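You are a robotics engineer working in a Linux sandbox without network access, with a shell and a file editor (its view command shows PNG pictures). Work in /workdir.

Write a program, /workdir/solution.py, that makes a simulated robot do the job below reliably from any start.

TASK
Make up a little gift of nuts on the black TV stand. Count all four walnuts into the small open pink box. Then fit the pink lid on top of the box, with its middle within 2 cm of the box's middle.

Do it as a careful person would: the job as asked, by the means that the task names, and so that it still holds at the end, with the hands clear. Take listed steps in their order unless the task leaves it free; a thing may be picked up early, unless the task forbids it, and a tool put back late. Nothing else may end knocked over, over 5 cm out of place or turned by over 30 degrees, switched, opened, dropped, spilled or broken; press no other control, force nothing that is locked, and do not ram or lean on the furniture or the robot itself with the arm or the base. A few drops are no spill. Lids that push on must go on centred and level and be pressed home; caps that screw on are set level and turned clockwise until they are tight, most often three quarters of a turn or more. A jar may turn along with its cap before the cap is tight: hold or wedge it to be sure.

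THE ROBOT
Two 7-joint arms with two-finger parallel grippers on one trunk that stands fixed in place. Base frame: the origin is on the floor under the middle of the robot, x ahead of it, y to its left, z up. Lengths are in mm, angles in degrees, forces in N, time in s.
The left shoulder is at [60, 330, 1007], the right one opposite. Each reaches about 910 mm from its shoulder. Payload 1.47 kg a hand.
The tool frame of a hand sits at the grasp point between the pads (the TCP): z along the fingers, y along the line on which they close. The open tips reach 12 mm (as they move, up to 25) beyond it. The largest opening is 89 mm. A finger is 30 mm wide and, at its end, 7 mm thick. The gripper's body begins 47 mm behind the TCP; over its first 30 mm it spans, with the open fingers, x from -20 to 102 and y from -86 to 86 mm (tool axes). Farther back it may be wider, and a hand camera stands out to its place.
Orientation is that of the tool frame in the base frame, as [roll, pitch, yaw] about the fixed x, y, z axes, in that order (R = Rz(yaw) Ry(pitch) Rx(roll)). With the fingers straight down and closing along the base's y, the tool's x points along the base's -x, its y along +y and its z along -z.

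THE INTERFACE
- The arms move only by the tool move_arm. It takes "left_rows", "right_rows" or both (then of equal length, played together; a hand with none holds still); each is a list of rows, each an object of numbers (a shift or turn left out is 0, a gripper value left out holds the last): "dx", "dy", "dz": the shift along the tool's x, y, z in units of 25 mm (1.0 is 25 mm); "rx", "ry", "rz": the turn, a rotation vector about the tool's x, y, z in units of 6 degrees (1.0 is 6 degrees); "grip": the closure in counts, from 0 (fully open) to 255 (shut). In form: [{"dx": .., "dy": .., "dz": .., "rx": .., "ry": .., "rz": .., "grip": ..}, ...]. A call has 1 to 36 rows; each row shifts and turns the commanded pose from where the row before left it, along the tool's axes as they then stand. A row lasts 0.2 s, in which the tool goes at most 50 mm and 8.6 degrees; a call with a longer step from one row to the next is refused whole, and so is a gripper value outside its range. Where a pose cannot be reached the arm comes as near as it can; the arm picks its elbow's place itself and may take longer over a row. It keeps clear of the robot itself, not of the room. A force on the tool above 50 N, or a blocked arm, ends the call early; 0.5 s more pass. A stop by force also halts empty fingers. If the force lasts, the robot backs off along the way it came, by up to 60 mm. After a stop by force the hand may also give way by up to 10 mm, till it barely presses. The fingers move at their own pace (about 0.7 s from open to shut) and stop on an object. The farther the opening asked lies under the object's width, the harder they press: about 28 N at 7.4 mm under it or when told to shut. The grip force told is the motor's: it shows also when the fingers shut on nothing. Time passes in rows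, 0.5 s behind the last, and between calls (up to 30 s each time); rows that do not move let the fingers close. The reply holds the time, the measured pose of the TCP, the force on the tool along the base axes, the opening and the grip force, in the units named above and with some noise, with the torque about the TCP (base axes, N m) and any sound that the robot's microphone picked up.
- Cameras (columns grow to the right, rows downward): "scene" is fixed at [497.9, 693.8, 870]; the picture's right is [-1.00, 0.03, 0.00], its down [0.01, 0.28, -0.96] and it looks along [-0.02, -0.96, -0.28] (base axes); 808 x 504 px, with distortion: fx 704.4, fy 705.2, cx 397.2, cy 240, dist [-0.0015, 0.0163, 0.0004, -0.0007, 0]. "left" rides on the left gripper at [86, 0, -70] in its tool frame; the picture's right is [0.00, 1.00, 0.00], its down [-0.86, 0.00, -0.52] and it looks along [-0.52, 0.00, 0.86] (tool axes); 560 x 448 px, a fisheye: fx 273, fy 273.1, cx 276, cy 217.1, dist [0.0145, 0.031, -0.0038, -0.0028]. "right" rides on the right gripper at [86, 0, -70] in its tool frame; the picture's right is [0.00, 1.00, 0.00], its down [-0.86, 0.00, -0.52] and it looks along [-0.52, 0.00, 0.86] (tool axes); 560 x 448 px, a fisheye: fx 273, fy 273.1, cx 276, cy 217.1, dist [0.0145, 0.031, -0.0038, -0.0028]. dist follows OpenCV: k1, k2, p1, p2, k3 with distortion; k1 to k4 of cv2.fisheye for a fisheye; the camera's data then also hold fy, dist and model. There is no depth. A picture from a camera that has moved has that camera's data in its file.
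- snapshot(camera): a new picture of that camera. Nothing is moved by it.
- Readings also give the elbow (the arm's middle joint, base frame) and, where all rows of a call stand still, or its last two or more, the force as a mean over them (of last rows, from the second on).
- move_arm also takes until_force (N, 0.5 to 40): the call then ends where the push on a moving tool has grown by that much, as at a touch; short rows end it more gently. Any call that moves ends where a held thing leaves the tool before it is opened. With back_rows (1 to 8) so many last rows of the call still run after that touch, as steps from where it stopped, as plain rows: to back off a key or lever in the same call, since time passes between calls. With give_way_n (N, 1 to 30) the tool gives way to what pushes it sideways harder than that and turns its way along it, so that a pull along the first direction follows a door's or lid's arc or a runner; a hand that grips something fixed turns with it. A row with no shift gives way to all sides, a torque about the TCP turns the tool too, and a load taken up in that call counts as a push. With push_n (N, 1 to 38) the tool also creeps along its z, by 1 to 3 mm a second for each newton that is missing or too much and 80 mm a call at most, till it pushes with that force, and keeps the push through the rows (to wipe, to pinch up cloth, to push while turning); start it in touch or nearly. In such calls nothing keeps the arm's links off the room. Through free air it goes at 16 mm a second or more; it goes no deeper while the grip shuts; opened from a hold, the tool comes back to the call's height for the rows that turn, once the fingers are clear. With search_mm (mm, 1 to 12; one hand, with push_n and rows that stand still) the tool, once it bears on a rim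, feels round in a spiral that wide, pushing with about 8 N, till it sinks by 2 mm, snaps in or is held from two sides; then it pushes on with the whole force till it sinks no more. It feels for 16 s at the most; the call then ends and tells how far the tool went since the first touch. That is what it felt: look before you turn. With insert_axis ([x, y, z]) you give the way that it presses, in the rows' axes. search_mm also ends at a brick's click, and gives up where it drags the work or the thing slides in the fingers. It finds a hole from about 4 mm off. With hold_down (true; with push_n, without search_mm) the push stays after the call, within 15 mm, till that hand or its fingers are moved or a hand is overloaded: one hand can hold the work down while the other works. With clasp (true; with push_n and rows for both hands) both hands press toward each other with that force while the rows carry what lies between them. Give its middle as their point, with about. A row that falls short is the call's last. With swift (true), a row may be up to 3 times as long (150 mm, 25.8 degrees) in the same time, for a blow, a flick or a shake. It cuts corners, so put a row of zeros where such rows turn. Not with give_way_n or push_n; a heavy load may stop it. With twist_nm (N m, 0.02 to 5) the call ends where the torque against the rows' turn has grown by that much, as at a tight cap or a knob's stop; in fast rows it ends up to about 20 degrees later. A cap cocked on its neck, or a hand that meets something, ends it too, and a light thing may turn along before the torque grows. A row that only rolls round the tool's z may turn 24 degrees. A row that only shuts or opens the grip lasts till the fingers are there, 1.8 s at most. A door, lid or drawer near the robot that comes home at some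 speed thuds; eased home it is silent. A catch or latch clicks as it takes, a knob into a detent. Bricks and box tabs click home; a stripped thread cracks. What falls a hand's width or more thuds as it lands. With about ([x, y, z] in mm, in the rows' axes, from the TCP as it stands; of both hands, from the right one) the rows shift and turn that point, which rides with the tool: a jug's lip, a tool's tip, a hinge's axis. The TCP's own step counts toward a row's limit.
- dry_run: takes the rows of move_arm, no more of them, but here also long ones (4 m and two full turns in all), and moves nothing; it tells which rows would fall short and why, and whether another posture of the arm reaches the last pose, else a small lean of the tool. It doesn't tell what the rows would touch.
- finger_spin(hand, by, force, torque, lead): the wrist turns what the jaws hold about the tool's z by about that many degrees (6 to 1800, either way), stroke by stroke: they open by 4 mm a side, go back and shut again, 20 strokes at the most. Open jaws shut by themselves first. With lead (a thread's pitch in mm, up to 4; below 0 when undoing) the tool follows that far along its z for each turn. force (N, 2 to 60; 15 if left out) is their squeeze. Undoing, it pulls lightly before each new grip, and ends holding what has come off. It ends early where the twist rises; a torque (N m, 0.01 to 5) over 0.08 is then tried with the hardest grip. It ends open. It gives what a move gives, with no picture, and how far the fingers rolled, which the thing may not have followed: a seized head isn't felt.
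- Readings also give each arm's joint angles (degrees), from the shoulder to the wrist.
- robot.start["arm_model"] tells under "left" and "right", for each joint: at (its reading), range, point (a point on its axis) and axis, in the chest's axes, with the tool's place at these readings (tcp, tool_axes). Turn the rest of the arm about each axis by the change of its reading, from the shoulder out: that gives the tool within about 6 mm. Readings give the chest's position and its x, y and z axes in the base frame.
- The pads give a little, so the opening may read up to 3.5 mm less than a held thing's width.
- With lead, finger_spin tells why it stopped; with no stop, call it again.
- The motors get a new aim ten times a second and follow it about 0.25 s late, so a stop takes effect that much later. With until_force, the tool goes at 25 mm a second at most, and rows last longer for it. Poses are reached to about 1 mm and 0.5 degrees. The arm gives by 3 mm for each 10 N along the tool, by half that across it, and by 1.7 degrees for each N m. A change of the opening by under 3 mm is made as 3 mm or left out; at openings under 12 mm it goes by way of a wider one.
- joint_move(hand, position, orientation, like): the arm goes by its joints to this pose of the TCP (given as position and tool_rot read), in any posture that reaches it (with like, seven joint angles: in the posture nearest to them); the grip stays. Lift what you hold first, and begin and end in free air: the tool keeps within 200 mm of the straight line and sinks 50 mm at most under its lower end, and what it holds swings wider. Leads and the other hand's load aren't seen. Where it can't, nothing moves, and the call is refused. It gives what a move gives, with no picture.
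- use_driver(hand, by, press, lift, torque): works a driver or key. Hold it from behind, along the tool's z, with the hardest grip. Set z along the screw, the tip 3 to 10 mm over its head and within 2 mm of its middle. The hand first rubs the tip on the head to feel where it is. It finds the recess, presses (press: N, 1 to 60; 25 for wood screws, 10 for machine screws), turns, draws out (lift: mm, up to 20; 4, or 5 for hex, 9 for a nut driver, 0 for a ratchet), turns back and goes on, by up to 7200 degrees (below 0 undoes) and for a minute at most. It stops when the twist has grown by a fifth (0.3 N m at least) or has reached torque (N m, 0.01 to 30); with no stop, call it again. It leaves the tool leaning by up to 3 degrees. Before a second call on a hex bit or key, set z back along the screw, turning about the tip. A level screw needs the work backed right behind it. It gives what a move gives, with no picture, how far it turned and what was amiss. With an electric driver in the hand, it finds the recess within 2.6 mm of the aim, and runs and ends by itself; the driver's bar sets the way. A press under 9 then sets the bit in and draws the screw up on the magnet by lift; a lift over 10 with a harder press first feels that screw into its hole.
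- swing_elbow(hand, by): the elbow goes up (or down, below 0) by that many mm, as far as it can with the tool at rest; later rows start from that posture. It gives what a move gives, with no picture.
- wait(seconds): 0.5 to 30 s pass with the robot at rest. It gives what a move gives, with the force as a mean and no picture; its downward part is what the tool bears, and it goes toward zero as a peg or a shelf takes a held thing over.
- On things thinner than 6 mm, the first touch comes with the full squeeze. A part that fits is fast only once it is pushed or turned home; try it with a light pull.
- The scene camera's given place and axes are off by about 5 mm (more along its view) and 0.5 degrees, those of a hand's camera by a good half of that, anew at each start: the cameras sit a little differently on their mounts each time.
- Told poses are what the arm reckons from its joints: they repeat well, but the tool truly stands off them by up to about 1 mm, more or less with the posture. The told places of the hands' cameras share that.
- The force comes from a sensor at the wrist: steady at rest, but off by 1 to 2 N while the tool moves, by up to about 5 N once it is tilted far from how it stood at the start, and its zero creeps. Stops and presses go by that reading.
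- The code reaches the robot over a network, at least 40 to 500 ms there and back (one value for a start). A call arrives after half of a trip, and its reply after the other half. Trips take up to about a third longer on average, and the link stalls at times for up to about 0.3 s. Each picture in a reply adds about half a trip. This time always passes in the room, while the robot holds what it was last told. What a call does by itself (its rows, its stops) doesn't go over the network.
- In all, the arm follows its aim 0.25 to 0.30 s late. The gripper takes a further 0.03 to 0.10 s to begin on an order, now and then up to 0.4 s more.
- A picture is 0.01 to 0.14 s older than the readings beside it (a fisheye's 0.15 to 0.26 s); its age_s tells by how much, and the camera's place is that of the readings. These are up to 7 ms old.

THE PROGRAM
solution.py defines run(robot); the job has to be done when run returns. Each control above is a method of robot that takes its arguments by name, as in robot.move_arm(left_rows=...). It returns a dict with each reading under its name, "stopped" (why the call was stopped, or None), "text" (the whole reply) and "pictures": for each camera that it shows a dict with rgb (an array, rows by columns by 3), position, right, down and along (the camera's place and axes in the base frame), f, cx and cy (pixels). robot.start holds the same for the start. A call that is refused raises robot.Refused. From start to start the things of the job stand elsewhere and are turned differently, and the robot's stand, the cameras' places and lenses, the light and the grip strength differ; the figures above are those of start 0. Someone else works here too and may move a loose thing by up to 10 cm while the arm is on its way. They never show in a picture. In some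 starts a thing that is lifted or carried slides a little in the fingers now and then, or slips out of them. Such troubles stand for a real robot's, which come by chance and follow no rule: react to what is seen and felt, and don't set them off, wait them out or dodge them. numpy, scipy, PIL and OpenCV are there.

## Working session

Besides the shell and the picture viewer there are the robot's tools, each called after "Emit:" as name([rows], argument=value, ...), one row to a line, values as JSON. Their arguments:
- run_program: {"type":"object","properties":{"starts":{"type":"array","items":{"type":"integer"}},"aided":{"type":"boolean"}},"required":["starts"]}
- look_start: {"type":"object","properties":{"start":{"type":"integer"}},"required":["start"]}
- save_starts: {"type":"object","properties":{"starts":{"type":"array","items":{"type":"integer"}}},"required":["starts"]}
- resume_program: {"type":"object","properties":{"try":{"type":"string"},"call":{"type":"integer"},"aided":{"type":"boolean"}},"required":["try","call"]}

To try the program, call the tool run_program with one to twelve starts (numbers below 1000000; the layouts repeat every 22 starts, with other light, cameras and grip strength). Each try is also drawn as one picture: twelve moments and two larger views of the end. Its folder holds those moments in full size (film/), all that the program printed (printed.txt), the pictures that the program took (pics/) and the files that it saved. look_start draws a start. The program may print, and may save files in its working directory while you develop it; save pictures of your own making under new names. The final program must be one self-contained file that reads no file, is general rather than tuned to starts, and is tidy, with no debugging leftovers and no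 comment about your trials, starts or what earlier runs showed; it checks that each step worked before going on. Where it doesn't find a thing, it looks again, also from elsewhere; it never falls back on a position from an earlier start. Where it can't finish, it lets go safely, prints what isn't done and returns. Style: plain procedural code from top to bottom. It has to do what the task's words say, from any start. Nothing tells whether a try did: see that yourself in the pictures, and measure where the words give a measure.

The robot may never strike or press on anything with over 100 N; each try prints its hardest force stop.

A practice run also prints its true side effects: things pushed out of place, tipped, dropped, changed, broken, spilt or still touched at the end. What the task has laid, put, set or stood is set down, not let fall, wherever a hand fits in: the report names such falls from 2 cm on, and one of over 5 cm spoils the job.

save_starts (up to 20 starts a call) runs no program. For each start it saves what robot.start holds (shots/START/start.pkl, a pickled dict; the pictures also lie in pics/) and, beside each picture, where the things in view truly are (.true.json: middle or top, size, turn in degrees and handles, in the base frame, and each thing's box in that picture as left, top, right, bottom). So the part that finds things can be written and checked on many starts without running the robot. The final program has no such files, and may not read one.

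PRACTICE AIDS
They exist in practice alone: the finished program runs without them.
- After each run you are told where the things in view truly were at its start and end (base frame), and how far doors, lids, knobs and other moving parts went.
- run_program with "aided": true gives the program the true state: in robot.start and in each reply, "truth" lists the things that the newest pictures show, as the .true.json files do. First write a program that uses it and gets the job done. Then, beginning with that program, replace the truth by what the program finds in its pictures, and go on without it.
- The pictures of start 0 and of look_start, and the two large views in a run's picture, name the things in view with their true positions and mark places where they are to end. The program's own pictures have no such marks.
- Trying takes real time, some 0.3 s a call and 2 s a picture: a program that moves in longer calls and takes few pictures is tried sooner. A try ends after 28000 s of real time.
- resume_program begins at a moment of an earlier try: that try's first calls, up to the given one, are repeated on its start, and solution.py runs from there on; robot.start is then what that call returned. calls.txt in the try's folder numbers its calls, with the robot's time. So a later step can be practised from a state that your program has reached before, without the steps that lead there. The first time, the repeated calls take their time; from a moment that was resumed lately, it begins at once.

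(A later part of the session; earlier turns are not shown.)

Emit:
run_program(starts=[200,201,202,203,204,205,206,207,208,209,210,211])

```text
start 200: the program ran to its end; ended at 538 s after 295 calls; force stops 0; side effects: none; picture: runs/029_start200/film.png
truly, at the start (base frame, mm): walnut middle [679.0, -155.0, 487.0], turned -135.0 degrees; bead box middle [733.0, 188.0, 498.0], turned 71.0 degrees; walnut middle [615.0, -148.0, 487.0], turned -135.0 degrees; walnut middle [630.0, -44.0, 487.0], turned -97.0 degrees; walnut middle [588.0, -105.0, 487.0], turned 37.0 degrees; bead box lid middle [620.0, 113.0, 468.0], turned -117.0 degrees; glass paperweight middle [674.0, -292.0, 491.0], turned -69.0 degrees; pedestal bowl middle [783.0, -235.0, 537.0], turned -69.0 degrees; old telephone handset middle [764.0, -381.0, 504.0], turned -57.0 degrees; tablet case middle [633.0, -110.0, 466.0], turned -61.0 degrees; slim telephone middle [764.0, -381.0, 475.0], turned -57.0 degrees
truly, at the end (base frame, mm): bead box middle [714.0, 191.0, 498.0], turned 49.0 degrees; bead box lid middle [714.0, 191.0, 532.0], turned -131.0 degrees; small photo frame middle [215.0, 523.0, 1096.0], turned -45.0 degrees
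truly, parts that move: disc tray slides from 0 (shut) to 135 (open) mm: 0 at the start, 0 to 0 on the way, 0 at the end; disc player eject button slides from 0 (shut) to 2 (open) mm: -0 at the start, -0 to -0 on the way, -0 at the end; disc player play button slides from 0 (shut) to 2 (open) mm: -0 at the start, -0 to -0 on the way, -0 at the end
Done: the walnuts are in the box and the lid is pressed home.

start 201: the program ran to its end; ended at 423 s after 240 calls; force stops 0; side effects: none; picture: runs/029_start201/film.png
truly, at the start (base frame, mm): walnut middle [643.0, -49.0, 487.0], turned -135.0 degrees; bead box middle [631.0, 212.0, 498.0], turned 88.0 degrees; walnut middle [580.0, -42.0, 487.0], turned -135.0 degrees; walnut middle [615.0, 21.0, 487.0], turned -135.0 degrees; walnut middle [559.0, 35.0, 487.0], turned -135.0 degrees; bead box lid middle [530.0, 321.0, 468.0], turned 73.0 degrees; glass paperweight middle [639.0, -186.0, 491.0], turned -69.0 degrees; pedestal bowl middle [747.0, -129.0, 537.0], turned -69.0 degrees; old telephone handset middle [729.0, -275.0, 504.0], turned -57.0 degrees; tablet case middle [598.0, -4.0, 466.0], turned -61.0 degrees; slim telephone middle [729.0, -275.0, 475.0], turned -57.0 degrees
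truly, at the end (base frame, mm): bead box middle [638.0, 216.0, 498.0], turned 88.0 degrees; bead box lid middle [639.0, 216.0, 532.0], turned 88.0 degrees; small photo frame middle [180.0, 629.0, 1096.0], turned -45.0 degrees; keepsake plaque middle [55.0, 689.0, 1094.0], turned -49.0 degrees
truly, parts that move: disc tray slides from 0 (shut) to 135 (open) mm: 0 at the start, 0 to 0 on the way, 0 at the end
Setback: the lid is not where it was.
Done: the walnuts are in the box and the lid is pressed home.

start 202: the program ran to its end; ended at 297 s after 212 calls; force stops 0; side effects: none; picture: runs/029_start202/film.png
truly, at the start (base frame, mm): walnut middle [679.0, -14.0, 487.0], turned -135.0 degrees; bead box middle [551.0, 206.0, 498.0], turned -29.0 degrees; walnut middle [615.0, -7.0, 487.0], turned -135.0 degrees; walnut middle [651.0, 57.0, 487.0], turned -135.0 degrees; walnut middle [590.0, 81.0, 487.0], turned 172.0 degrees; bead box lid middle [688.0, 279.0, 468.0], turned -33.0 degrees; glass paperweight middle [674.0, -151.0, 491.0], turned -69.0 degrees; tablet case middle [633.0, 31.0, 466.0], turned -61.0 degrees; pedestal bowl middle [783.0, -93.0, 537.0], turned -69.0 degrees; old telephone handset middle [764.0, -240.0, 504.0], turned -57.0 degrees; slim telephone middle [764.0, -240.0, 475.0], turned -57.0 degrees
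truly, at the end (base frame, mm): bead box middle [553.0, 202.0, 498.0], turned -29.0 degrees; bead box lid middle [554.0, 202.0, 532.0], turned -29.0 degrees; small photo frame middle [215.0, 665.0, 1096.0], turned -45.0 degrees; keepsake plaque middle [90.0, 725.0, 1094.0], turned -49.0 degrees
truly, parts that move: disc tray slides from 0 (shut) to 135 (open) mm: 0 at the start, 0 to 0 on the way, 0 at the end
Done: the walnuts are in the box and the lid is pressed home.

start 203: the program ran to its end; ended at 405 s after 265 calls; force stops 0; side effects: none; picture: runs/029_start203/film.png
truly, at the start (base frame, mm): walnut middle [679.0, -155.0, 487.0], turned -135.0 degrees; bead box middle [660.0, 110.0, 498.0], turned -111.0 degrees; walnut middle [615.0, -148.0, 487.0], turned -135.0 degrees; walnut middle [651.0, -85.0, 487.0], turned -135.0 degrees; walnut middle [621.0, -45.0, 487.0], turned -152.0 degrees; bead box lid middle [606.0, 240.0, 468.0], turned -153.0 degrees; glass paperweight middle [674.0, -292.0, 491.0], turned -69.0 degrees; pedestal bowl middle [783.0, -235.0, 537.0], turned -69.0 degrees; tablet case middle [633.0, -110.0, 466.0], turned -61.0 degrees; old telephone handset middle [764.0, -381.0, 504.0], turned -57.0 degrees; slim telephone middle [764.0, -381.0, 475.0], turned -57.0 degrees
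truly, at the end (base frame, mm): bead box middle [668.0, 107.0, 498.0], turned -112.0 degrees; bead box lid middle [668.0, 107.0, 532.0], turned -112.0 degrees
truly, parts that move: disc tray slides from 0 (shut) to 135 (open) mm: 0 at the start, 0 to 0 on the way, 0 at the end; disc player eject button slides from 0 (shut) to 2 (open) mm: -0 at the start, -0 to -0 on the way, -0 at the end
Done: the walnuts are in the box and the lid is pressed home.

start 204: the program ran to its end; ended at 402 s after 253 calls; force stops 0; side effects: none; picture: runs/029_start204/film.png
truly, at the start (base frame, mm): walnut middle [714.0, -49.0, 487.0], turned -135.0 degrees; bead box middle [588.0, 190.0, 498.0], turned 24.0 degrees; walnut middle [651.0, -42.0, 487.0], turned -135.0 degrees; walnut middle [686.0, 21.0, 487.0], turned -135.0 degrees; walnut middle [629.0, 35.0, 487.0], turned -135.0 degrees; bead box lid middle [705.0, 309.0, 468.0], turned 0.0 degrees; glass paperweight middle [710.0, -186.0, 491.0], turned -69.0 degrees; pedestal bowl middle [818.0, -129.0, 537.0], turned -69.0 degrees; old telephone handset middle [799.0, -275.0, 504.0], turned -57.0 degrees; tablet case middle [669.0, -4.0, 466.0], turned -61.0 degrees; slim telephone middle [799.0, -275.0, 475.0], turned -57.0 degrees
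truly, at the end (base frame, mm): bead box middle [595.0, 195.0, 498.0], turned 24.0 degrees; bead box lid middle [596.0, 195.0, 532.0], turned 24.0 degrees; small photo frame middle [250.0, 629.0, 1096.0], turned -45.0 degrees; keepsake plaque middle [126.0, 689.0, 1094.0], turned -49.0 degrees
truly, parts that move: disc tray slides from 0 (shut) to 135 (open) mm: 0 at the start, 0 to 0 on the way, 0 at the end; disc player play button slides from 0 (shut) to 2 (open) mm: -0 at the start, -0 to -0 on the way, -0 at the end; disc player eject button slides from 0 (shut) to 2 (open) mm: -0 at the start, -0 to -0 on the way, -0 at the end
Done: the walnuts are in the box and the lid is pressed home.

start 205: the program ran to its end; ended at 384 s after 238 calls; force stops 0; side effects: none; picture: runs/029_start205/film.png
truly, at the start (base frame, mm): walnut middle [679.0, -155.0, 487.0], turned -135.0 degrees; bead box middle [488.0, 190.0, 498.0], turned 45.0 degrees; walnut middle [615.0, -148.0, 487.0], turned -135.0 degrees; walnut middle [651.0, -85.0, 487.0], turned -135.0 degrees; walnut middle [594.0, -71.0, 487.0], turned -135.0 degrees; bead box lid middle [721.0, 174.0, 468.0], turned 56.0 degrees; glass paperweight middle [674.0, -292.0, 491.0], turned -69.0 degrees; tablet case middle [633.0, -110.0, 466.0], turned -61.0 degrees; pedestal bowl middle [783.0, -235.0, 537.0], turned -69.0 degrees; old telephone handset middle [764.0, -381.0, 504.0], turned -57.0 degrees; slim telephone middle [764.0, -381.0, 475.0], turned -57.0 degrees
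truly, at the end (base frame, mm): bead box middle [493.0, 185.0, 498.0], turned 47.0 degrees; bead box lid middle [494.0, 184.0, 532.0], turned 47.0 degrees; keepsake plaque middle [90.0, 583.0, 1094.0], turned -49.0 degrees
truly, parts that move: disc tray slides from 0 (shut) to 135 (open) mm: 0 at the start, 0 to 0 on the way, 0 at the end
Done: the walnuts are in the box and the lid is pressed home.

start 206: the program ran to its end; ended at 430 s after 250 calls; force stops 0; side effects: none; picture: runs/029_start206/film.png
truly, at the start (base frame, mm): walnut middle [470.0, -290.0, 487.0], turned 180.0 degrees; bead box middle [731.0, -1.0, 498.0], turned -157.0 degrees; walnut middle [430.0, -240.0, 487.0], turned 180.0 degrees; walnut middle [520.0, -184.0, 487.0], turned -80.0 degrees; walnut middle [470.0, -170.0, 487.0], turned 180.0 degrees; bead box lid middle [619.0, 78.0, 468.0], turned -80.0 degrees; old telephone handset middle [370.0, -510.0, 504.0], turned -102.0 degrees; slim telephone middle [370.0, -510.0, 475.0], turned -102.0 degrees; glass paperweight middle [370.0, -384.0, 491.0], turned -114.0 degrees; pedestal bowl middle [487.0, -420.0, 537.0], turned -114.0 degrees
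truly, at the end (base frame, mm): walnut middle [736.0, 5.0, 501.0], turned -22.0 degrees; bead box middle [735.0, 0.0, 498.0], turned -157.0 degrees; walnut middle [749.0, -12.0, 479.0], turned -144.0 degrees; bead box lid middle [615.0, 95.0, 468.0], turned -88.0 degrees; old telephone handset middle [370.0, -510.0, 504.0], turned -102.0 degrees; pedestal bowl middle [487.0, -420.0, 537.0], turned -114.0 degrees; glass paperweight middle [370.0, -384.0, 491.0], turned -114.0 degrees
truly, parts that move: disc tray slides from 0 (shut) to 135 (open) mm: 0 at the start, 0 to 0 on the way, 0 at the end
Setback: the lid is not where it was.
Setback: the lid is not where it was.
Setback: the lid is not where it was.
Setback: the lid is not where it was.
Setback: the lid is not where it was.
Not done: 4 of 4 walnuts are in the box, and the lid is not fitted.

start 207: the program ran to its end; ended at 324 s after 210 calls; force stops 0; side effects: none; picture: runs/029_start207/film.png
truly, at the start (base frame, mm): walnut middle [679.0, -85.0, 487.0], turned -135.0 degrees; bead box middle [584.0, 151.0, 498.0], turned -178.0 degrees; walnut middle [615.0, -78.0, 487.0], turned -135.0 degrees; walnut middle [651.0, -14.0, 487.0], turned -135.0 degrees; walnut middle [587.0, -7.0, 487.0], turned -29.0 degrees; bead box lid middle [636.0, 303.0, 468.0], turned 76.0 degrees; glass paperweight middle [674.0, -222.0, 491.0], turned -69.0 degrees; pedestal bowl middle [783.0, -164.0, 537.0], turned -69.0 degrees; old telephone handset middle [764.0, -310.0, 504.0], turned -57.0 degrees; tablet case middle [633.0, -39.0, 466.0], turned -61.0 degrees; slim telephone middle [764.0, -310.0, 475.0], turned -57.0 degrees
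truly, at the end (base frame, mm): bead box middle [591.0, 156.0, 498.0], turned -178.0 degrees; bead box lid middle [592.0, 156.0, 532.0], turned 2.0 degrees; small photo frame middle [215.0, 594.0, 1096.0], turned -45.0 degrees
truly, parts that move: disc tray slides from 0 (shut) to 135 (open) mm: 0 at the start, 0 to 0 on the way, 0 at the end; disc player eject button slides from 0 (shut) to 2 (open) mm: -0 at the start, -0 to -0 on the way, -0 at the end; disc player play button slides from 0 (shut) to 2 (open) mm: -0 at the start, -0 to -0 on the way, -0 at the end
Done: the walnuts are in the box and the lid is pressed home.

start 208: the program ran to its end; ended at 336 s after 230 calls; force stops 0; side effects: none; picture: runs/029_start208/film.png
truly, at the start (base frame, mm): walnut middle [470.0, -290.0, 487.0], turned 180.0 degrees; bead box middle [608.0, 83.0, 498.0], turned 142.0 degrees; walnut middle [430.0, -240.0, 487.0], turned 180.0 degrees; walnut middle [500.0, -220.0, 487.0], turned 180.0 degrees; walnut middle [487.0, -163.0, 487.0], turned -176.0 degrees; bead box lid middle [687.0, -48.0, 468.0], turned 113.0 degrees; old telephone handset middle [370.0, -510.0, 504.0], turned -102.0 degrees; slim telephone middle [370.0, -510.0, 475.0], turned -102.0 degrees; glass paperweight middle [370.0, -384.0, 491.0], turned -114.0 degrees; pedestal bowl middle [487.0, -420.0, 537.0], turned -114.0 degrees
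truly, at the end (base frame, mm): bead box middle [616.0, 81.0, 498.0], turned 142.0 degrees; bead box lid middle [617.0, 81.0, 532.0], turned 142.0 degrees; keepsake plaque middle [577.0, 648.0, 1094.0], turned -94.0 degrees; small photo frame middle [622.0, 518.0, 1096.0], turned -90.0 degrees; old telephone handset middle [370.0, -510.0, 504.0], turned -102.0 degrees; pedestal bowl middle [487.0, -420.0, 537.0], turned -114.0 degrees; glass paperweight middle [370.0, -384.0, 491.0], turned -114.0 degrees
truly, parts that move: disc tray slides from 0 (shut) to 135 (open) mm: 0 at the start, 0 to 0 on the way, 0 at the end
Done: the walnuts are in the box and the lid is pressed home.

start 209: the program ran to its end; ended at 375 s after 264 calls; force stops 0; side effects: none; picture: runs/029_start209/film.png
truly, at the start (base frame, mm): walnut middle [608.0, -85.0, 487.0], turned -135.0 degrees; bead box middle [523.0, 127.0, 498.0], turned -163.0 degrees; walnut middle [544.0, -78.0, 487.0], turned -135.0 degrees; walnut middle [580.0, -14.0, 487.0], turned -135.0 degrees; walnut middle [513.0, -27.0, 487.0], turned -37.0 degrees; bead box lid middle [460.0, 237.0, 468.0], turned -166.0 degrees; pedestal bowl middle [712.0, -164.0, 537.0], turned -69.0 degrees; glass paperweight middle [604.0, -222.0, 491.0], turned -69.0 degrees; old telephone handset middle [693.0, -310.0, 504.0], turned -57.0 degrees; tablet case middle [562.0, -39.0, 466.0], turned -61.0 degrees; slim telephone middle [693.0, -310.0, 475.0], turned -57.0 degrees
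truly, at the end (base frame, mm): bead box middle [532.0, 128.0, 498.0], turned -163.0 degrees; walnut middle [546.0, 115.0, 479.0], turned -175.0 degrees; walnut middle [543.0, 114.0, 510.0], turned 133.0 degrees; walnut middle [513.0, 138.0, 479.0], turned 28.0 degrees; bead box lid middle [533.0, 127.0, 532.0], turned -163.0 degrees
truly, parts that move: disc tray slides from 0 (shut) to 135 (open) mm: 0 at the start, 0 to 0 on the way, 0 at the end; disc player eject button slides from 0 (shut) to 2 (open) mm: -0 at the start, -0 to -0 on the way, -0 at the end
Setback: the fingers missed the walnut.
Setback: the fingers missed the walnut.
Setback: a walnut is not where it was.
Done: the walnuts are in the box and the lid is pressed home.

start 210: the program ran to its end; ended at 303 s after 205 calls; force stops 0; side effects: none; picture: runs/029_start210/film.png
truly, at the start (base frame, mm): walnut middle [679.0, -85.0, 487.0], turned -135.0 degrees; bead box middle [543.0, 236.0, 498.0], turned 66.0 degrees; walnut middle [615.0, -78.0, 487.0], turned -135.0 degrees; walnut middle [651.0, -14.0, 487.0], turned -135.0 degrees; walnut middle [578.0, -6.0, 487.0], turned -111.0 degrees; bead box lid middle [695.0, 224.0, 468.0], turned 21.0 degrees; glass paperweight middle [674.0, -222.0, 491.0], turned -69.0 degrees; pedestal bowl middle [783.0, -164.0, 537.0], turned -69.0 degrees; tablet case middle [633.0, -39.0, 466.0], turned -61.0 degrees; old telephone handset middle [764.0, -310.0, 504.0], turned -57.0 degrees; slim telephone middle [764.0, -310.0, 475.0], turned -57.0 degrees
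truly, at the end (base frame, mm): bead box middle [554.0, 297.0, 498.0], turned 66.0 degrees; bead box lid middle [554.0, 297.0, 532.0], turned 66.0 degrees; small photo frame middle [215.0, 594.0, 1096.0], turned -45.0 degrees; keepsake plaque middle [90.0, 654.0, 1094.0], turned -49.0 degrees
truly, parts that move: disc tray slides from 0 (shut) to 135 (open) mm: 0 at the start, 0 to 0 on the way, 0 at the end
Done: the walnuts are in the box and the lid is pressed home.

start 211: the program ran to its end; ended at 599 s after 427 calls; force stops 0; side effects: none; picture: runs/029_start211/film.png
truly, at the start (base frame, mm): walnut middle [643.0, -49.0, 487.0], turned -135.0 degrees; bead box middle [649.0, 171.0, 498.0], turned -55.0 degrees; walnut middle [580.0, -42.0, 487.0], turned -135.0 degrees; walnut middle [615.0, 21.0, 487.0], turned -135.0 degrees; walnut middle [559.0, 35.0, 487.0], turned -135.0 degrees; bead box lid middle [565.0, 311.0, 468.0], turned 156.0 degrees; glass paperweight middle [639.0, -186.0, 491.0], turned -69.0 degrees; pedestal bowl middle [747.0, -129.0, 537.0], turned -69.0 degrees; old telephone handset middle [729.0, -275.0, 504.0], turned -57.0 degrees; slim telephone middle [729.0, -275.0, 475.0], turned -57.0 degrees; tablet case middle [598.0, -4.0, 466.0], turned -61.0 degrees
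truly, at the end (base frame, mm): bead box middle [681.0, 158.0, 498.0], turned -56.0 degrees; bead box lid middle [681.0, 159.0, 532.0], turned 124.0 degrees; small photo frame middle [180.0, 629.0, 1096.0], turned -45.0 degrees; keepsake plaque middle [55.0, 689.0, 1094.0], turned -49.0 degrees
truly, parts that move: disc tray slides from 0 (shut) to 135 (open) mm: 0 at the start, 0 to 0 on the way, 0 at the end; disc player play button slides from 0 (shut) to 2 (open) mm: -0 at the start, -0 to -0 on the way, -0 at the end
Setback: the lid is not where it was.
Setback: the lid does not go home.
Done: the walnuts are in the box and the lid is pressed home.
```

```bash
cd /workdir && grep -A70 -m1 "> put_lid_on" runs/029_start206/log.txt | grep -v "plan_route\|track_nuts" | cut -c1-200 | head -56
```

```text
 247.0 > put_lid_on 
 247.0   > drag_lid 
 247.0     > approach draw the lid nearer left cost 3 end (609.6 83.4 540.3 | y-124.9 p0.0 r-180.0)
 256.0     = look #25 (609.6 83.8 540.6 | y-64.9 p0.0 r-179.9) 
 256.0     = track lid False (609.6 83.4 460.0 | y100.1 p0.0 r-0.0) 
 256.0     > approach have a look left cost 4 end (577.4 95.1 656.3 | y-20.0 p-30.0 r180.0)
 264.4     = set_gap 89 -> 88.4 
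 265.8     = look #26 (577.5 95.0 656.4 | y-19.8 p-30.0 r180.0) 
 265.8     = track lid True (619.7 78.5 460.0 | y100.5 p0.0 r-0.0) 
 265.8   ! drag_lid Trouble('the lid is not where it was')
 265.8 ! put_lid_on Trouble('the lid is not where it was')
 265.8 PRINT Setback: the lid is not where it was.
 265.8 > put_lid_on 
 265.8   > drag_lid 
 265.8     > approach draw the lid nearer left cost 4 end (619.7 78.5 540.3 | y-64.5 p-0.0 r-180.0)
 275.4     = look #27 (619.6 78.2 540.6 | y-4.5 p0.0 r-180.0) 
 275.4     = track lid False (619.7 78.5 460.0 | y100.5 p0.0 r-0.0) 
 275.4     > approach have a look left cost 3 end (587.6 90.2 656.3 | y-20.0 p-30.0 r180.0)
 283.6     = look #28 (587.4 90.3 656.4 | y-20.2 p-30.1 r180.0) 
 283.6     = track lid True (619.6 78.0 460.0 | y100.5 p0.0 r0.0) 
 283.6     > approach draw the lid nearer left cost 4 end (619.7 78.5 540.3 | y-64.5 p-0.0 r-180.0)
 291.9     = set_gap 36 -> 35.9 
 294.1     = move False 4 want [619.6  78.  508.3] at (619.3 77.4 508.6 | y-4.5 p0.0 r179.9) F [-0.7, 0.1, 0.0] gap 35.9  
 297.2     = move True 3 want [619.6  78.  492.3] at (620.1 77.6 500.6 | y-4.5 p0.1 r-180.0) F [-0.7, 0.3, 0.0] gap 35.9 stopped in row 11 (left hand): the force on the tool changed by as much as was 
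 300.9     = move False  want [619.6  78.  498.1] at (619.9 77.0 500.7 | y-64.2 p-0.2 r180.0) F [-0.4, -0.9, 5.8] gap 36.4  
 302.7     = move False  want [619.9  77.  542.7] at (618.4 78.0 539.7 | y-64.2 p0.0 r-179.7) F [-0.4, 0.1, -0.1] gap 35.9  
 304.1     = look #29 (618.7 77.8 539.7 | y-64.2 p0.0 r-179.7) 
 304.1     = track box False (735.3 0.2 460.0 | y22.8 p-0.0 r0.0) 
 304.1     = track lid False (619.7 78.5 460.0 | y40.5 p0.0 r-0.0) 
 304.1 > put_lid_on 
 304.1   > take_lid 
 304.1     > approach take the lid left cost 8 end (599.7 61.4 485.7 | y40.5 p-45.0 r180.0)
 318.0     = look #30 (580.7 45.4 545.3 | y40.4 p-45.0 r-179.9) 
 318.0     = track lid True (614.9 86.1 460.0 | y97.3 p-0.0 r-0.0) 
 318.0   ! take_lid Trouble('the lid is not where it was')
 318.0 ! put_lid_on Trouble('the lid is not where it was')
 318.0 PRINT Setback: the lid is not where it was.
 318.0 > put_lid_on 
 318.0   > drag_lid 
 318.0     > approach draw the lid nearer left cost 4 end (614.9 86.1 540.3 | y37.3 p-0.0 r180.0)
 328.1     = look #31 (614.9 85.9 540.1 | y97.1 p0.2 r-179.9) 
 328.1     = track lid True (614.6 85.0 460.0 | y97.3 p-0.0 r-0.0) 
 329.9     = set_gap 36 -> 35.9 
 332.2     = move False 4 want [614.6  85.  508.3] at (614.7 84.6 508.9 | y97.6 p0.0 r179.9) F [-0.8, -0.1, 0.2] gap 35.9  
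 335.3     = move True 3 want [614.6  85.  492.3] at (615.1 84.8 500.6 | y97.6 p0.0 r179.9) F [-0.4, 0.1, 0.5] gap 35.9 stopped in row 11 (left hand): the force on the tool changed by as much as was a
 339.5     = move False  want [614.6  85.  498.1] at (615.2 84.8 500.6 | y37.2 p-0.1 r180.0) F [0.8, 0.1, 3.8] gap 36.4  
 341.2     = move False  want [615.2  84.8 542.6] at (613.6 85.3 539.9 | y37.2 p0.0 r-179.9) F [-0.1, -0.1, 0.0] gap 35.9  
 342.6     = look #32 (614.0 85.1 540.0 | y37.2 p0.0 r-179.9) 
 342.6     = track box True (735.3 0.2 460.0 | y22.8 p-0.0 r0.0) 
 342.6     = track lid False (614.9 86.1 460.0 | y37.3 p-0.0 r-0.0) 
 342.6 > put_lid_on 
 342.6   > take_lid 
 342.6     > approach take the lid left cost 7 end (593.9 70.1 485.7 | y37.3 p-45.0 r180.0)
 352.0     = look #33 (574.3 55.1 545.3 | y37.1 p-44.9 r-179.9) 
 352.0     = track lid True (612.7 89.3 460.0 | y95.6 p-0.0 r-0.0) 
 352.0   ! take_lid Trouble('the lid is not where it was')
```

```bash
cd /workdir && ls && wc -l src/*.py && cat src/a_head.py src/b_geometry.py
```

```text
base.py
boxlog.py
build.py
dev.py
ds.py
dump.py
e1.py
e2.py
e3.py
e4.py
e5.py
e6.py
e7.py
e8.py
e9.py
ed.py
f1.py
f2.py
f3.py
f4.py
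fake.py
grid.py
hack_lid.py
hack_nut.py
kin.py
lib.py
m1.png
m2.png
m3.png
mont.py
mos.npy
pics
resume.py
runs
sheet.py
shots
solution.py
spheres.py
src
src_bak_ctx4
start0
t1.py
t10.py
t11.py
t12.py
t13.py
t14.py
t15.py
t16.py
t17.py
t18.py
t19.py
t2.py
t20.py
t21.py
t22.py
t23.py
t24.py
t25.py
t26.py
t27.py
t28.py
t29.py
t3.py
t30.py
t31.py
t32.py
t33.py
t34.py
t4.py
t5.py
t6.py
t7.py
t8.py
t9.py
v1.py
v2.py
v3.py
vlib.py
   73 src/a_head.py
  244 src/b_geometry.py
  338 src/c_plan.py
  160 src/d_vision.py
  210 src/e_things.py
  204 src/f_motion.py
  251 src/g_watch.py
  402 src/h_skills.py
 1882 total
"""Put the four walnuts into the pink box, then fit its lid and press it home.

Lengths are in mm and angles in degrees. A pose is a 4x4 matrix in the base frame.
"""
import cv2
import numpy as np
from scipy.optimize import least_squares
from scipy.spatial.transform import Rotation

HANDS = ("left", "right")
SIDE = {"left": 1, "right": -1}

# Sizes of the things. The poses of box and lid lie at the middle of their undersides.
TOP = 460.0
BOX = np.array([82.0, 72.0, 76.0])
LID = np.array([90.0, 80.0, 16.0])
TRAY = np.array([170.0, 110.0, 12.0])  # the tablet case that the walnuts lie on
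WALL = 3.0
RIM = TOP + BOX[2]
LID_DEPTH = 12.0
LID_HOME = RIM - LID_DEPTH
NUT_COUNT = 4
NUT_RADIUS = 17.0
NUT_WIDTH = 34.0
NUT_LEVELS = (TOP + 27.0, TOP + 15.0)  # middle of a walnut on the tablet case, on the bare top
BOWL_RADIUS = 150.0
BOWL_RIM = TOP + 155.0
BALL_RADIUS = 36.0

# The furniture, measured from the middle of the stand's front edge (x back, y left).
STAND_OUTLINE = np.array([(0, 361), (73, 413), (150, 411), (368, 200),
                          (368, -200), (150, -411), (73, -413), (0, -361)], float)
STAND_MIDDLE = np.array([184.0, 0.0, 0.0])
TV_FACE = (135.6, 0.0, 0.0, -10.45)
TV_BOTTOM = 808.0
CHIMNEY_CORNER = (63.5, 464.0, 0.0, 24.0)

# The upright left arm as balls: link, x, y, z from the shoulder, radius. The right arm mirrors it.
ARM_BALLS = np.array([
    (1, 0, -65, 0, 48), (1, 0, -65, 120, 48), (1, 0, 0, 120, 50), (1, 0, 0, 190, 48),
    (2, 0, 0, 293, 52), (2, 0, 45, 293, 50), (2, 0, 80, 293, 48), (2, 52, 80, 293, 48),
    (3, 52, 45, 293, 46), (3, 15, 80, 325, 48), (3, -25, 80, 365, 48), (3, -25, 45, 365, 48),
    (3, -25, 0, 365, 48), (3, -25, 0, 425, 45), (3, -25, 0, 485, 46), (4, -25, 30, 535, 42),
    (4, -25, 60, 585, 36), (4, -25, 62, 635, 40), (5, -25, 0, 635, 42), (5, -63, 0, 645, 44)], float)
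# Wrist, gripper body and camera as balls in the tool frame: x, y, z, radius.
BODY_BALLS = np.array([
    (0, 0, -255, 39), (0, 0, -230, 39), (0, 0, -200, 39), (0, 0, -165, 40), (0, 45, -163, 13), (0, -45, -163, 13),
    (0, 12, -135, 37), (0, -12, -135, 37), (2, 20, -105, 33), (2, -20, -105, 33),
    (4, 29, -72, 26), (4, 0, -72, 26), (4, -29, -72, 26),
    (92, 6, -80, 17.5), (92, -6, -80, 17.5), (70, 0, -96, 10), (52, 0, -110, 10)]
    + [(-49, y, z, 7) for y in (-10, 0, 10) for z in (-88, -100, -112)], float)
JOINT_LOW = np.array([-160.0, -100.0, -130.0, 40.0, -165.0, -60.0, -166.0])
JOINT_HIGH = np.array([160.0, 108.0, 130.0, 168.0, 165.0, 140.0, 166.0])
WRIST_REACH = 640.0
CAMERA = np.array([86.0, 0.0, -70.0])

OPEN = 89.0
NUT_GAP = 52.0
NUT_SEAT = np.array([0.0, 0.0, 16.4])  # where a walnut best sits in the tool frame
# Where each walnut is best let go, in the box's frame: one to a corner, so that they do not pile up.
BOX_SPOTS = np.array([(9, 15, 43), (-9, -15, 43), (-9, 15, 53), (9, -15, 53)], float)
# How far a thing may be off its known pose, if it lies flat and if it may lean.
FLAT = (8, 8, 1e-3, 6, 1e-3, 1e-3)
LOOSE = (6, 6, 6, 5, 5, 5)

world = {}
rng = np.random.default_rng(0)


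class Trouble(Exception):
    """A step could not be done."""


# ---------------------------------------------------------------- geometry

def pose(x=0.0, y=0.0, z=0.0, yaw=0.0, pitch=0.0, roll=0.0):
    """One pose, or many if the arguments are arrays."""
    values = np.stack(np.broadcast_arrays(x, y, z, roll, pitch, yaw), -1).astype(float)
    flat = values.reshape(-1, 6)
    out = np.tile(np.eye(4), (len(flat), 1, 1))
    out[:, :3, :3] = Rotation.from_euler("xyz", flat[:, 3:], degrees=True).as_matrix()
    out[:, :3, 3] = flat[:, :3]
    return out.reshape(values.shape[:-1] + (4, 4))


def inverse(frame):
    return np.linalg.inv(frame)


def apply(frame, points):
    """Points (..., n, 3) given in a frame (..., 4, 4), in the frame's parent."""
    return np.asarray(points, float) @ np.swapaxes(frame[..., :3, :3], -1, -2) + frame[..., None, :3, 3]


def shifted(frame, offset):
    out = frame + np.zeros(np.shape(offset)[:-1] + (4, 4))
    out[..., :3, 3] += offset
    return out


def heading(frame):
    return np.degrees(np.arctan2(frame[..., 1, 0], frame[..., 0, 0]))


def lean(frame):
    return np.degrees(np.arccos(np.clip(frame[..., 2, 2], -1, 1)))


def norm(vectors):
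    return np.linalg.norm(vectors, axis=-1)


def apart(first, second):
    """Level distance between two poses."""
    return norm(first[..., :2, 3] - second[..., :2, 3])


def wrap(angle, period=360.0):
    return (angle + period / 2) % period - period / 2


def combinations(*choices):
    return [axis.ravel().astype(float) for axis in np.meshgrid(*choices, indexing="ij")]


def inside_stand(points):
    """How far points lie inside the outline of the stand's top."""
    local = apply(inverse(world["stand"]), np.reshape(points, (-1, 3)))[:, None, :2]
    along = np.roll(STAND_OUTLINE, -1, 0) - STAND_OUTLINE
    inward = along[:, ::-1] * (1, -1) / norm(along)[:, None]
    return ((local - STAND_OUTLINE) * inward).sum(-1).min(-1).reshape(np.shape(points)[:-1])


def on_box(lid):
    return lid[2, 3] > LID_HOME - 6


# ---------------------------------------------------------------- the arms

def set_up_arm(hand, start):
    """Keep the joint axes and the tool as they stand with all joints at zero."""
    model = start["arm_model"][hand]
    chest = np.array(start["chest position"], float)
    tool = np.eye(4)
    tool[:3, :3] = Rotation.from_matrix(np.array(model["tool_axes"], float).T).as_matrix()
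    tool[:3, 3] = chest + model["tcp"]
    axes = np.array(model["axis"], float)
    world[hand] = {"points": chest + model["point"], "axes": axes / norm(axes)[:, None], "tool": tool,
                   "mount": np.zeros(6), "calibrated": False, "load": None, "parked": False, "park": None}
    _, tool, points, axes = forward(hand, -np.array([model["at"]], float))
    world[hand].update(points=points[0], axes=axes[0], tool=tool[0])


def forward(hand, joints):
    """Link motions, tool poses, and joint points and axes, for postures (n, 7)."""
    arm = world[hand]
    angles = np.radians(joints)[:, :, None, None]
    link = np.tile(np.eye(4), (len(joints), 1, 1))
    links = []
    for i, (point, axis) in enumerate(zip(arm["points"], arm["axes"])):
        cross = np.cross(np.eye(3), axis)
        step = np.tile(np.eye(4), (len(joints), 1, 1))
        step[:, :3, :3] += np.sin(angles[:, i]) * cross + (1 - np.cos(angles[:, i])) * (cross @ cross)
        step[:, :3, 3] = point - step[:, :3, :3] @ point
        link = link @ step
        links.append(link)
    links = np.stack(links, 1)
    points = np.einsum("nijk,ik->nij", links[:, :, :3, :3], arm["points"]) + links[:, :, :3, 3]
    axes = np.einsum("nijk,ik->nij", links[:, :, :3, :3], arm["axes"])
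    return links, link @ arm["tool"], points, axes


def reach(hand, goals, joints, steps):
    """Postures near the given ones that put the tool at the goals, and whether they do."""
    joints = np.array(joints, float)
    for _ in range(steps + 1):
        _, tool, points, axes = forward(hand, joints)
        turn = Rotation.from_matrix(goals[:, :3, :3] @ np.swapaxes(tool[:, :3, :3], 1, 2)).as_rotvec()
        error = np.concatenate([(goals[:, :3, 3] - tool[:, :3, 3]) / 200, turn], 1)
        rates = np.concatenate([np.cross(axes, tool[:, None, :3, 3] - points) / 200, axes], 2)
        weights = np.linalg.solve(np.swapaxes(rates, 1, 2) @ rates + 2e-3 * np.eye(6), error[:, :, None])
        change = np.degrees(rates @ weights)[:, :, 0]
        change /= np.maximum(1, np.abs(change[:, :6]).max(1) / 20)[:, None]
        joints[:, :6] = np.clip(joints[:, :6] + change[:, :6], JOINT_LOW[:6], JOINT_HIGH[:6])
        joints[:, 6] = wrap(joints[:, 6] + change[:, 6])
    return joints, (norm(error) < 0.003) & (np.abs(joints[:, 6]) < JOINT_HIGH[6])


def first_guesses(hand, goals):
    """Rough postures for each goal, with the elbow swung in and out: (n, guesses, 7)."""
    way = goals[:, :3, 3] - 247 * goals[:, :3, 2] - world[hand]["points"][0]
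    facing = -SIDE[hand] * np.degrees(np.arctan2(way[:, 1], way[:, 0]))
    guesses = [(-0.7 * swing, 55, swing, 95, -0.9 * swing, 40, 0) for swing in (-75, -45, -20, 0, 25, 55)]
    return np.array(guesses, float) + facing[:, None, None] * np.eye(7)[0]


def finger_root(gap):
    """Where along the tool's z a finger is hinged; its tip lies 61 mm farther on."""
    return -91 + np.sqrt(55 ** 2 - (gap / 2 - 9) ** 2)


def hand_balls(gap, load=None):
    """The hand at an opening, with what it holds, as balls in the tool frame."""
    root = finger_root(gap)
    swing = np.arctan2(root + 91, gap / 2 - 9) - np.radians(29.5)
    knuckle = np.array([0, 35 + 49 * np.cos(swing), -91 + 49 * np.sin(swing), 9])
    hinge = np.array([0, gap / 2 + 26, root, 8])
    finger = [(x, gap / 2 + 3.5, root + z, 4.5) for x in (-12, 0, 12) for z in (57, 48)]
    finger += [(x, gap / 2 + y, root + z, 7.5) for x in (-9, 9) for y, z in ((5, 38), (6.5, 27), (11, 15), (19, 7))]
    finger = np.array(finger + [hinge, (hinge + knuckle) / 2, knuckle])
    return np.vstack([BODY_BALLS, finger, finger * (1, -1, 1, 1)] + ([] if load is None else [load]))


def arm_balls(hand, links):
    centres = world[hand]["points"][0] + ARM_BALLS[:, 1:4] * (1, SIDE[hand], 1)
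    return apply(links[:, ARM_BALLS[:, 0].astype(int)], centres[:, None])[:, :, 0]


# ---------------------------------------------------------------- obstacles
# A solid is an upright prism: x, y, heading, half length, half width, rounding, bottom, top.

def block(frame, low, high, pad):
    middle = apply(frame, [np.add(low, high) / 2])[0]
    half = np.subtract(high, low) / 2
    return (*middle[:2], heading(frame), *half[:2], pad, middle[2] - half[2] - pad, middle[2] + half[2] + pad)


def column(point, radius, bottom, top):
    return (point[0], point[1], 0, 0, 0, radius, bottom, top)


def thing_block(frame, size, pad):
    return block(frame, (-size[0] / 2, -size[1] / 2, 0), (size[0] / 2, size[1] / 2, size[2]), pad)


def nut_column(nut, pad=3.0):
    return column(nut["at"], NUT_RADIUS + pad, TOP, nut["at"][2] + 14 + pad)


def tray_block(top):
    return block(world["tray"], (*-TRAY[:2] / 2, 0), (*TRAY[:2] / 2, top - TOP), 0)


def box_walls(frame):
    x, y = BOX[:2] / 2
    return [block(frame, (left, near, 0), (right, far, BOX[2]), 0) for left, near, right, far in
            ((-x, -y, x, WALL - y), (-x, y - WALL, x, y), (-x, -y, WALL - x, y), (x - WALL, -y, x, y))]


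def furniture():
    """The room, the robot's trunk and the ornaments, each with a safety pad that grows if the arm meets something."""
    extra = world["caution"]
    television = world["stand"] @ pose(*TV_FACE)
    chimney = world["stand"] @ pose(*CHIMNEY_CORNER)
    solids = [block(television, (0, -520, TV_BOTTOM), (600, 620, 1500), 10 + extra),
              block(chimney, (0, 0, 0), (600, 1500, 2500), 15 + extra),
              block(chimney, (-105, 125, 0), (0, 1500, 1030), 15 + extra),
              block(chimney, (-85, 225, 0), (0, 1500, 1200), 15),
              block(chimney, (276, -1500, 0), (600, 0, 2500), 15),
              block(chimney, (-1500, -1500, 0), (600, -965, 2500), 0),
              block(np.eye(4), (-170, -455, 0), (172, 455, 740), 25)]
    for radius, bottom, top in ((BOWL_RADIUS, -10, 0), (125, -24, 0), (90, -100, 0), (60, -155, 0)):
        solids.append(column(world["bowl"], radius + 3 + extra, BOWL_RIM + bottom - 2, BOWL_RIM + top + 3 + extra))
    if world["ball"] is not None:
        solids.append(column(world["ball"], BALL_RADIUS + 6, TOP, TOP + 68))
    return solids


def loose_things(without=()):
    solids = [nut_column(nut) for nut in world["nuts"] if not any(nut is other for other in without)]
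    for name, size in (("box", BOX), ("lid", LID)):
        if world[name] is not None and not any(world[name] is other for other in without):
            solids.append(thing_block(world[name], size, 3))
    return solids


def other_arm(hand, parked=False):
    """The other arm, as it stands or as it will stand once parked."""
    other = HANDS[hand == "left"]
    if parked and world[other]["park"] is None:
        return []
    links, tool, _, _ = forward(other, (world[other]["park"]["joints"] if parked else joints_now(other))[None])
    balls = np.array([(0, 0, -243, 46), (0, 0, -170, 55), (0, 0, -80, 90), (92, 0, -80, 21), (0, 0, -10, 60)])
    centres = np.vstack([arm_balls(other, links)[0], apply(tool[0], balls[:, :3])])
    radii = np.concatenate([ARM_BALLS[:, 4], balls[:, 3]]) + 20
    solids = [column(centre, radius, centre[2] - radius, centre[2] + radius) for centre, radius in zip(centres, radii)]
    return solids + [column(world[other]["points"][0], 85, 740, 1080)]


def clearance(centres, radii, solids):
    """The least gap, up to 60 mm, between each set of balls (..., n, 3) and the solids."""
    x, y, z = np.moveaxis(centres, -1, 0).astype(np.float32)
    least = np.full(x.shape, 200, np.float32)
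    low, high = (extreme(np.reshape(centres, (-1, 3)), 0) for extreme in (np.min, np.max))
    for cx, cy, angle, length, width, rounding, bottom, top in np.array(solids, np.float32):
        spread = np.hypot(length, width) + rounding
        if np.maximum(low - (cx + spread, cy + spread, top), (cx - spread, cy - spread, bottom) - high).max() > 110:
            continue
        cos, sin = np.cos(np.radians(angle)), np.sin(np.radians(angle))
        u = np.abs((x - cx) * cos + (y - cy) * sin) - length
        v = np.abs((y - cy) * cos - (x - cx) * sin) - width
        level = np.sqrt(np.maximum(u, 0) ** 2 + np.maximum(v, 0) ** 2) + np.minimum(np.maximum(u, v), 0) - rounding
        upright = np.maximum(bottom - z, z - top)
        gap = np.sqrt(np.maximum(level, 0) ** 2 + np.maximum(upright, 0) ** 2)
        least = np.minimum(least, gap + np.minimum(np.maximum(level, upright), 0))
    return np.minimum((least - radii).min(-1), 60)


def hand_clearance(hand, tools, balls, solids):
    """Room round the hand: to the solids, to its own shoulder and, fingers apart, to the stand's top."""
    centres = apply(tools, balls[:, :3])
    shoulder = column(world[hand]["points"][0], 110, 740, 1110)
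    body = len(BODY_BALLS)
    over_top = (centres[..., :body, 2] - balls[:body, 3]).min(-1) - (TOP + 14)
    return np.minimum(clearance(centres, balls[:, 3], solids + [shoulder]), over_top)
```

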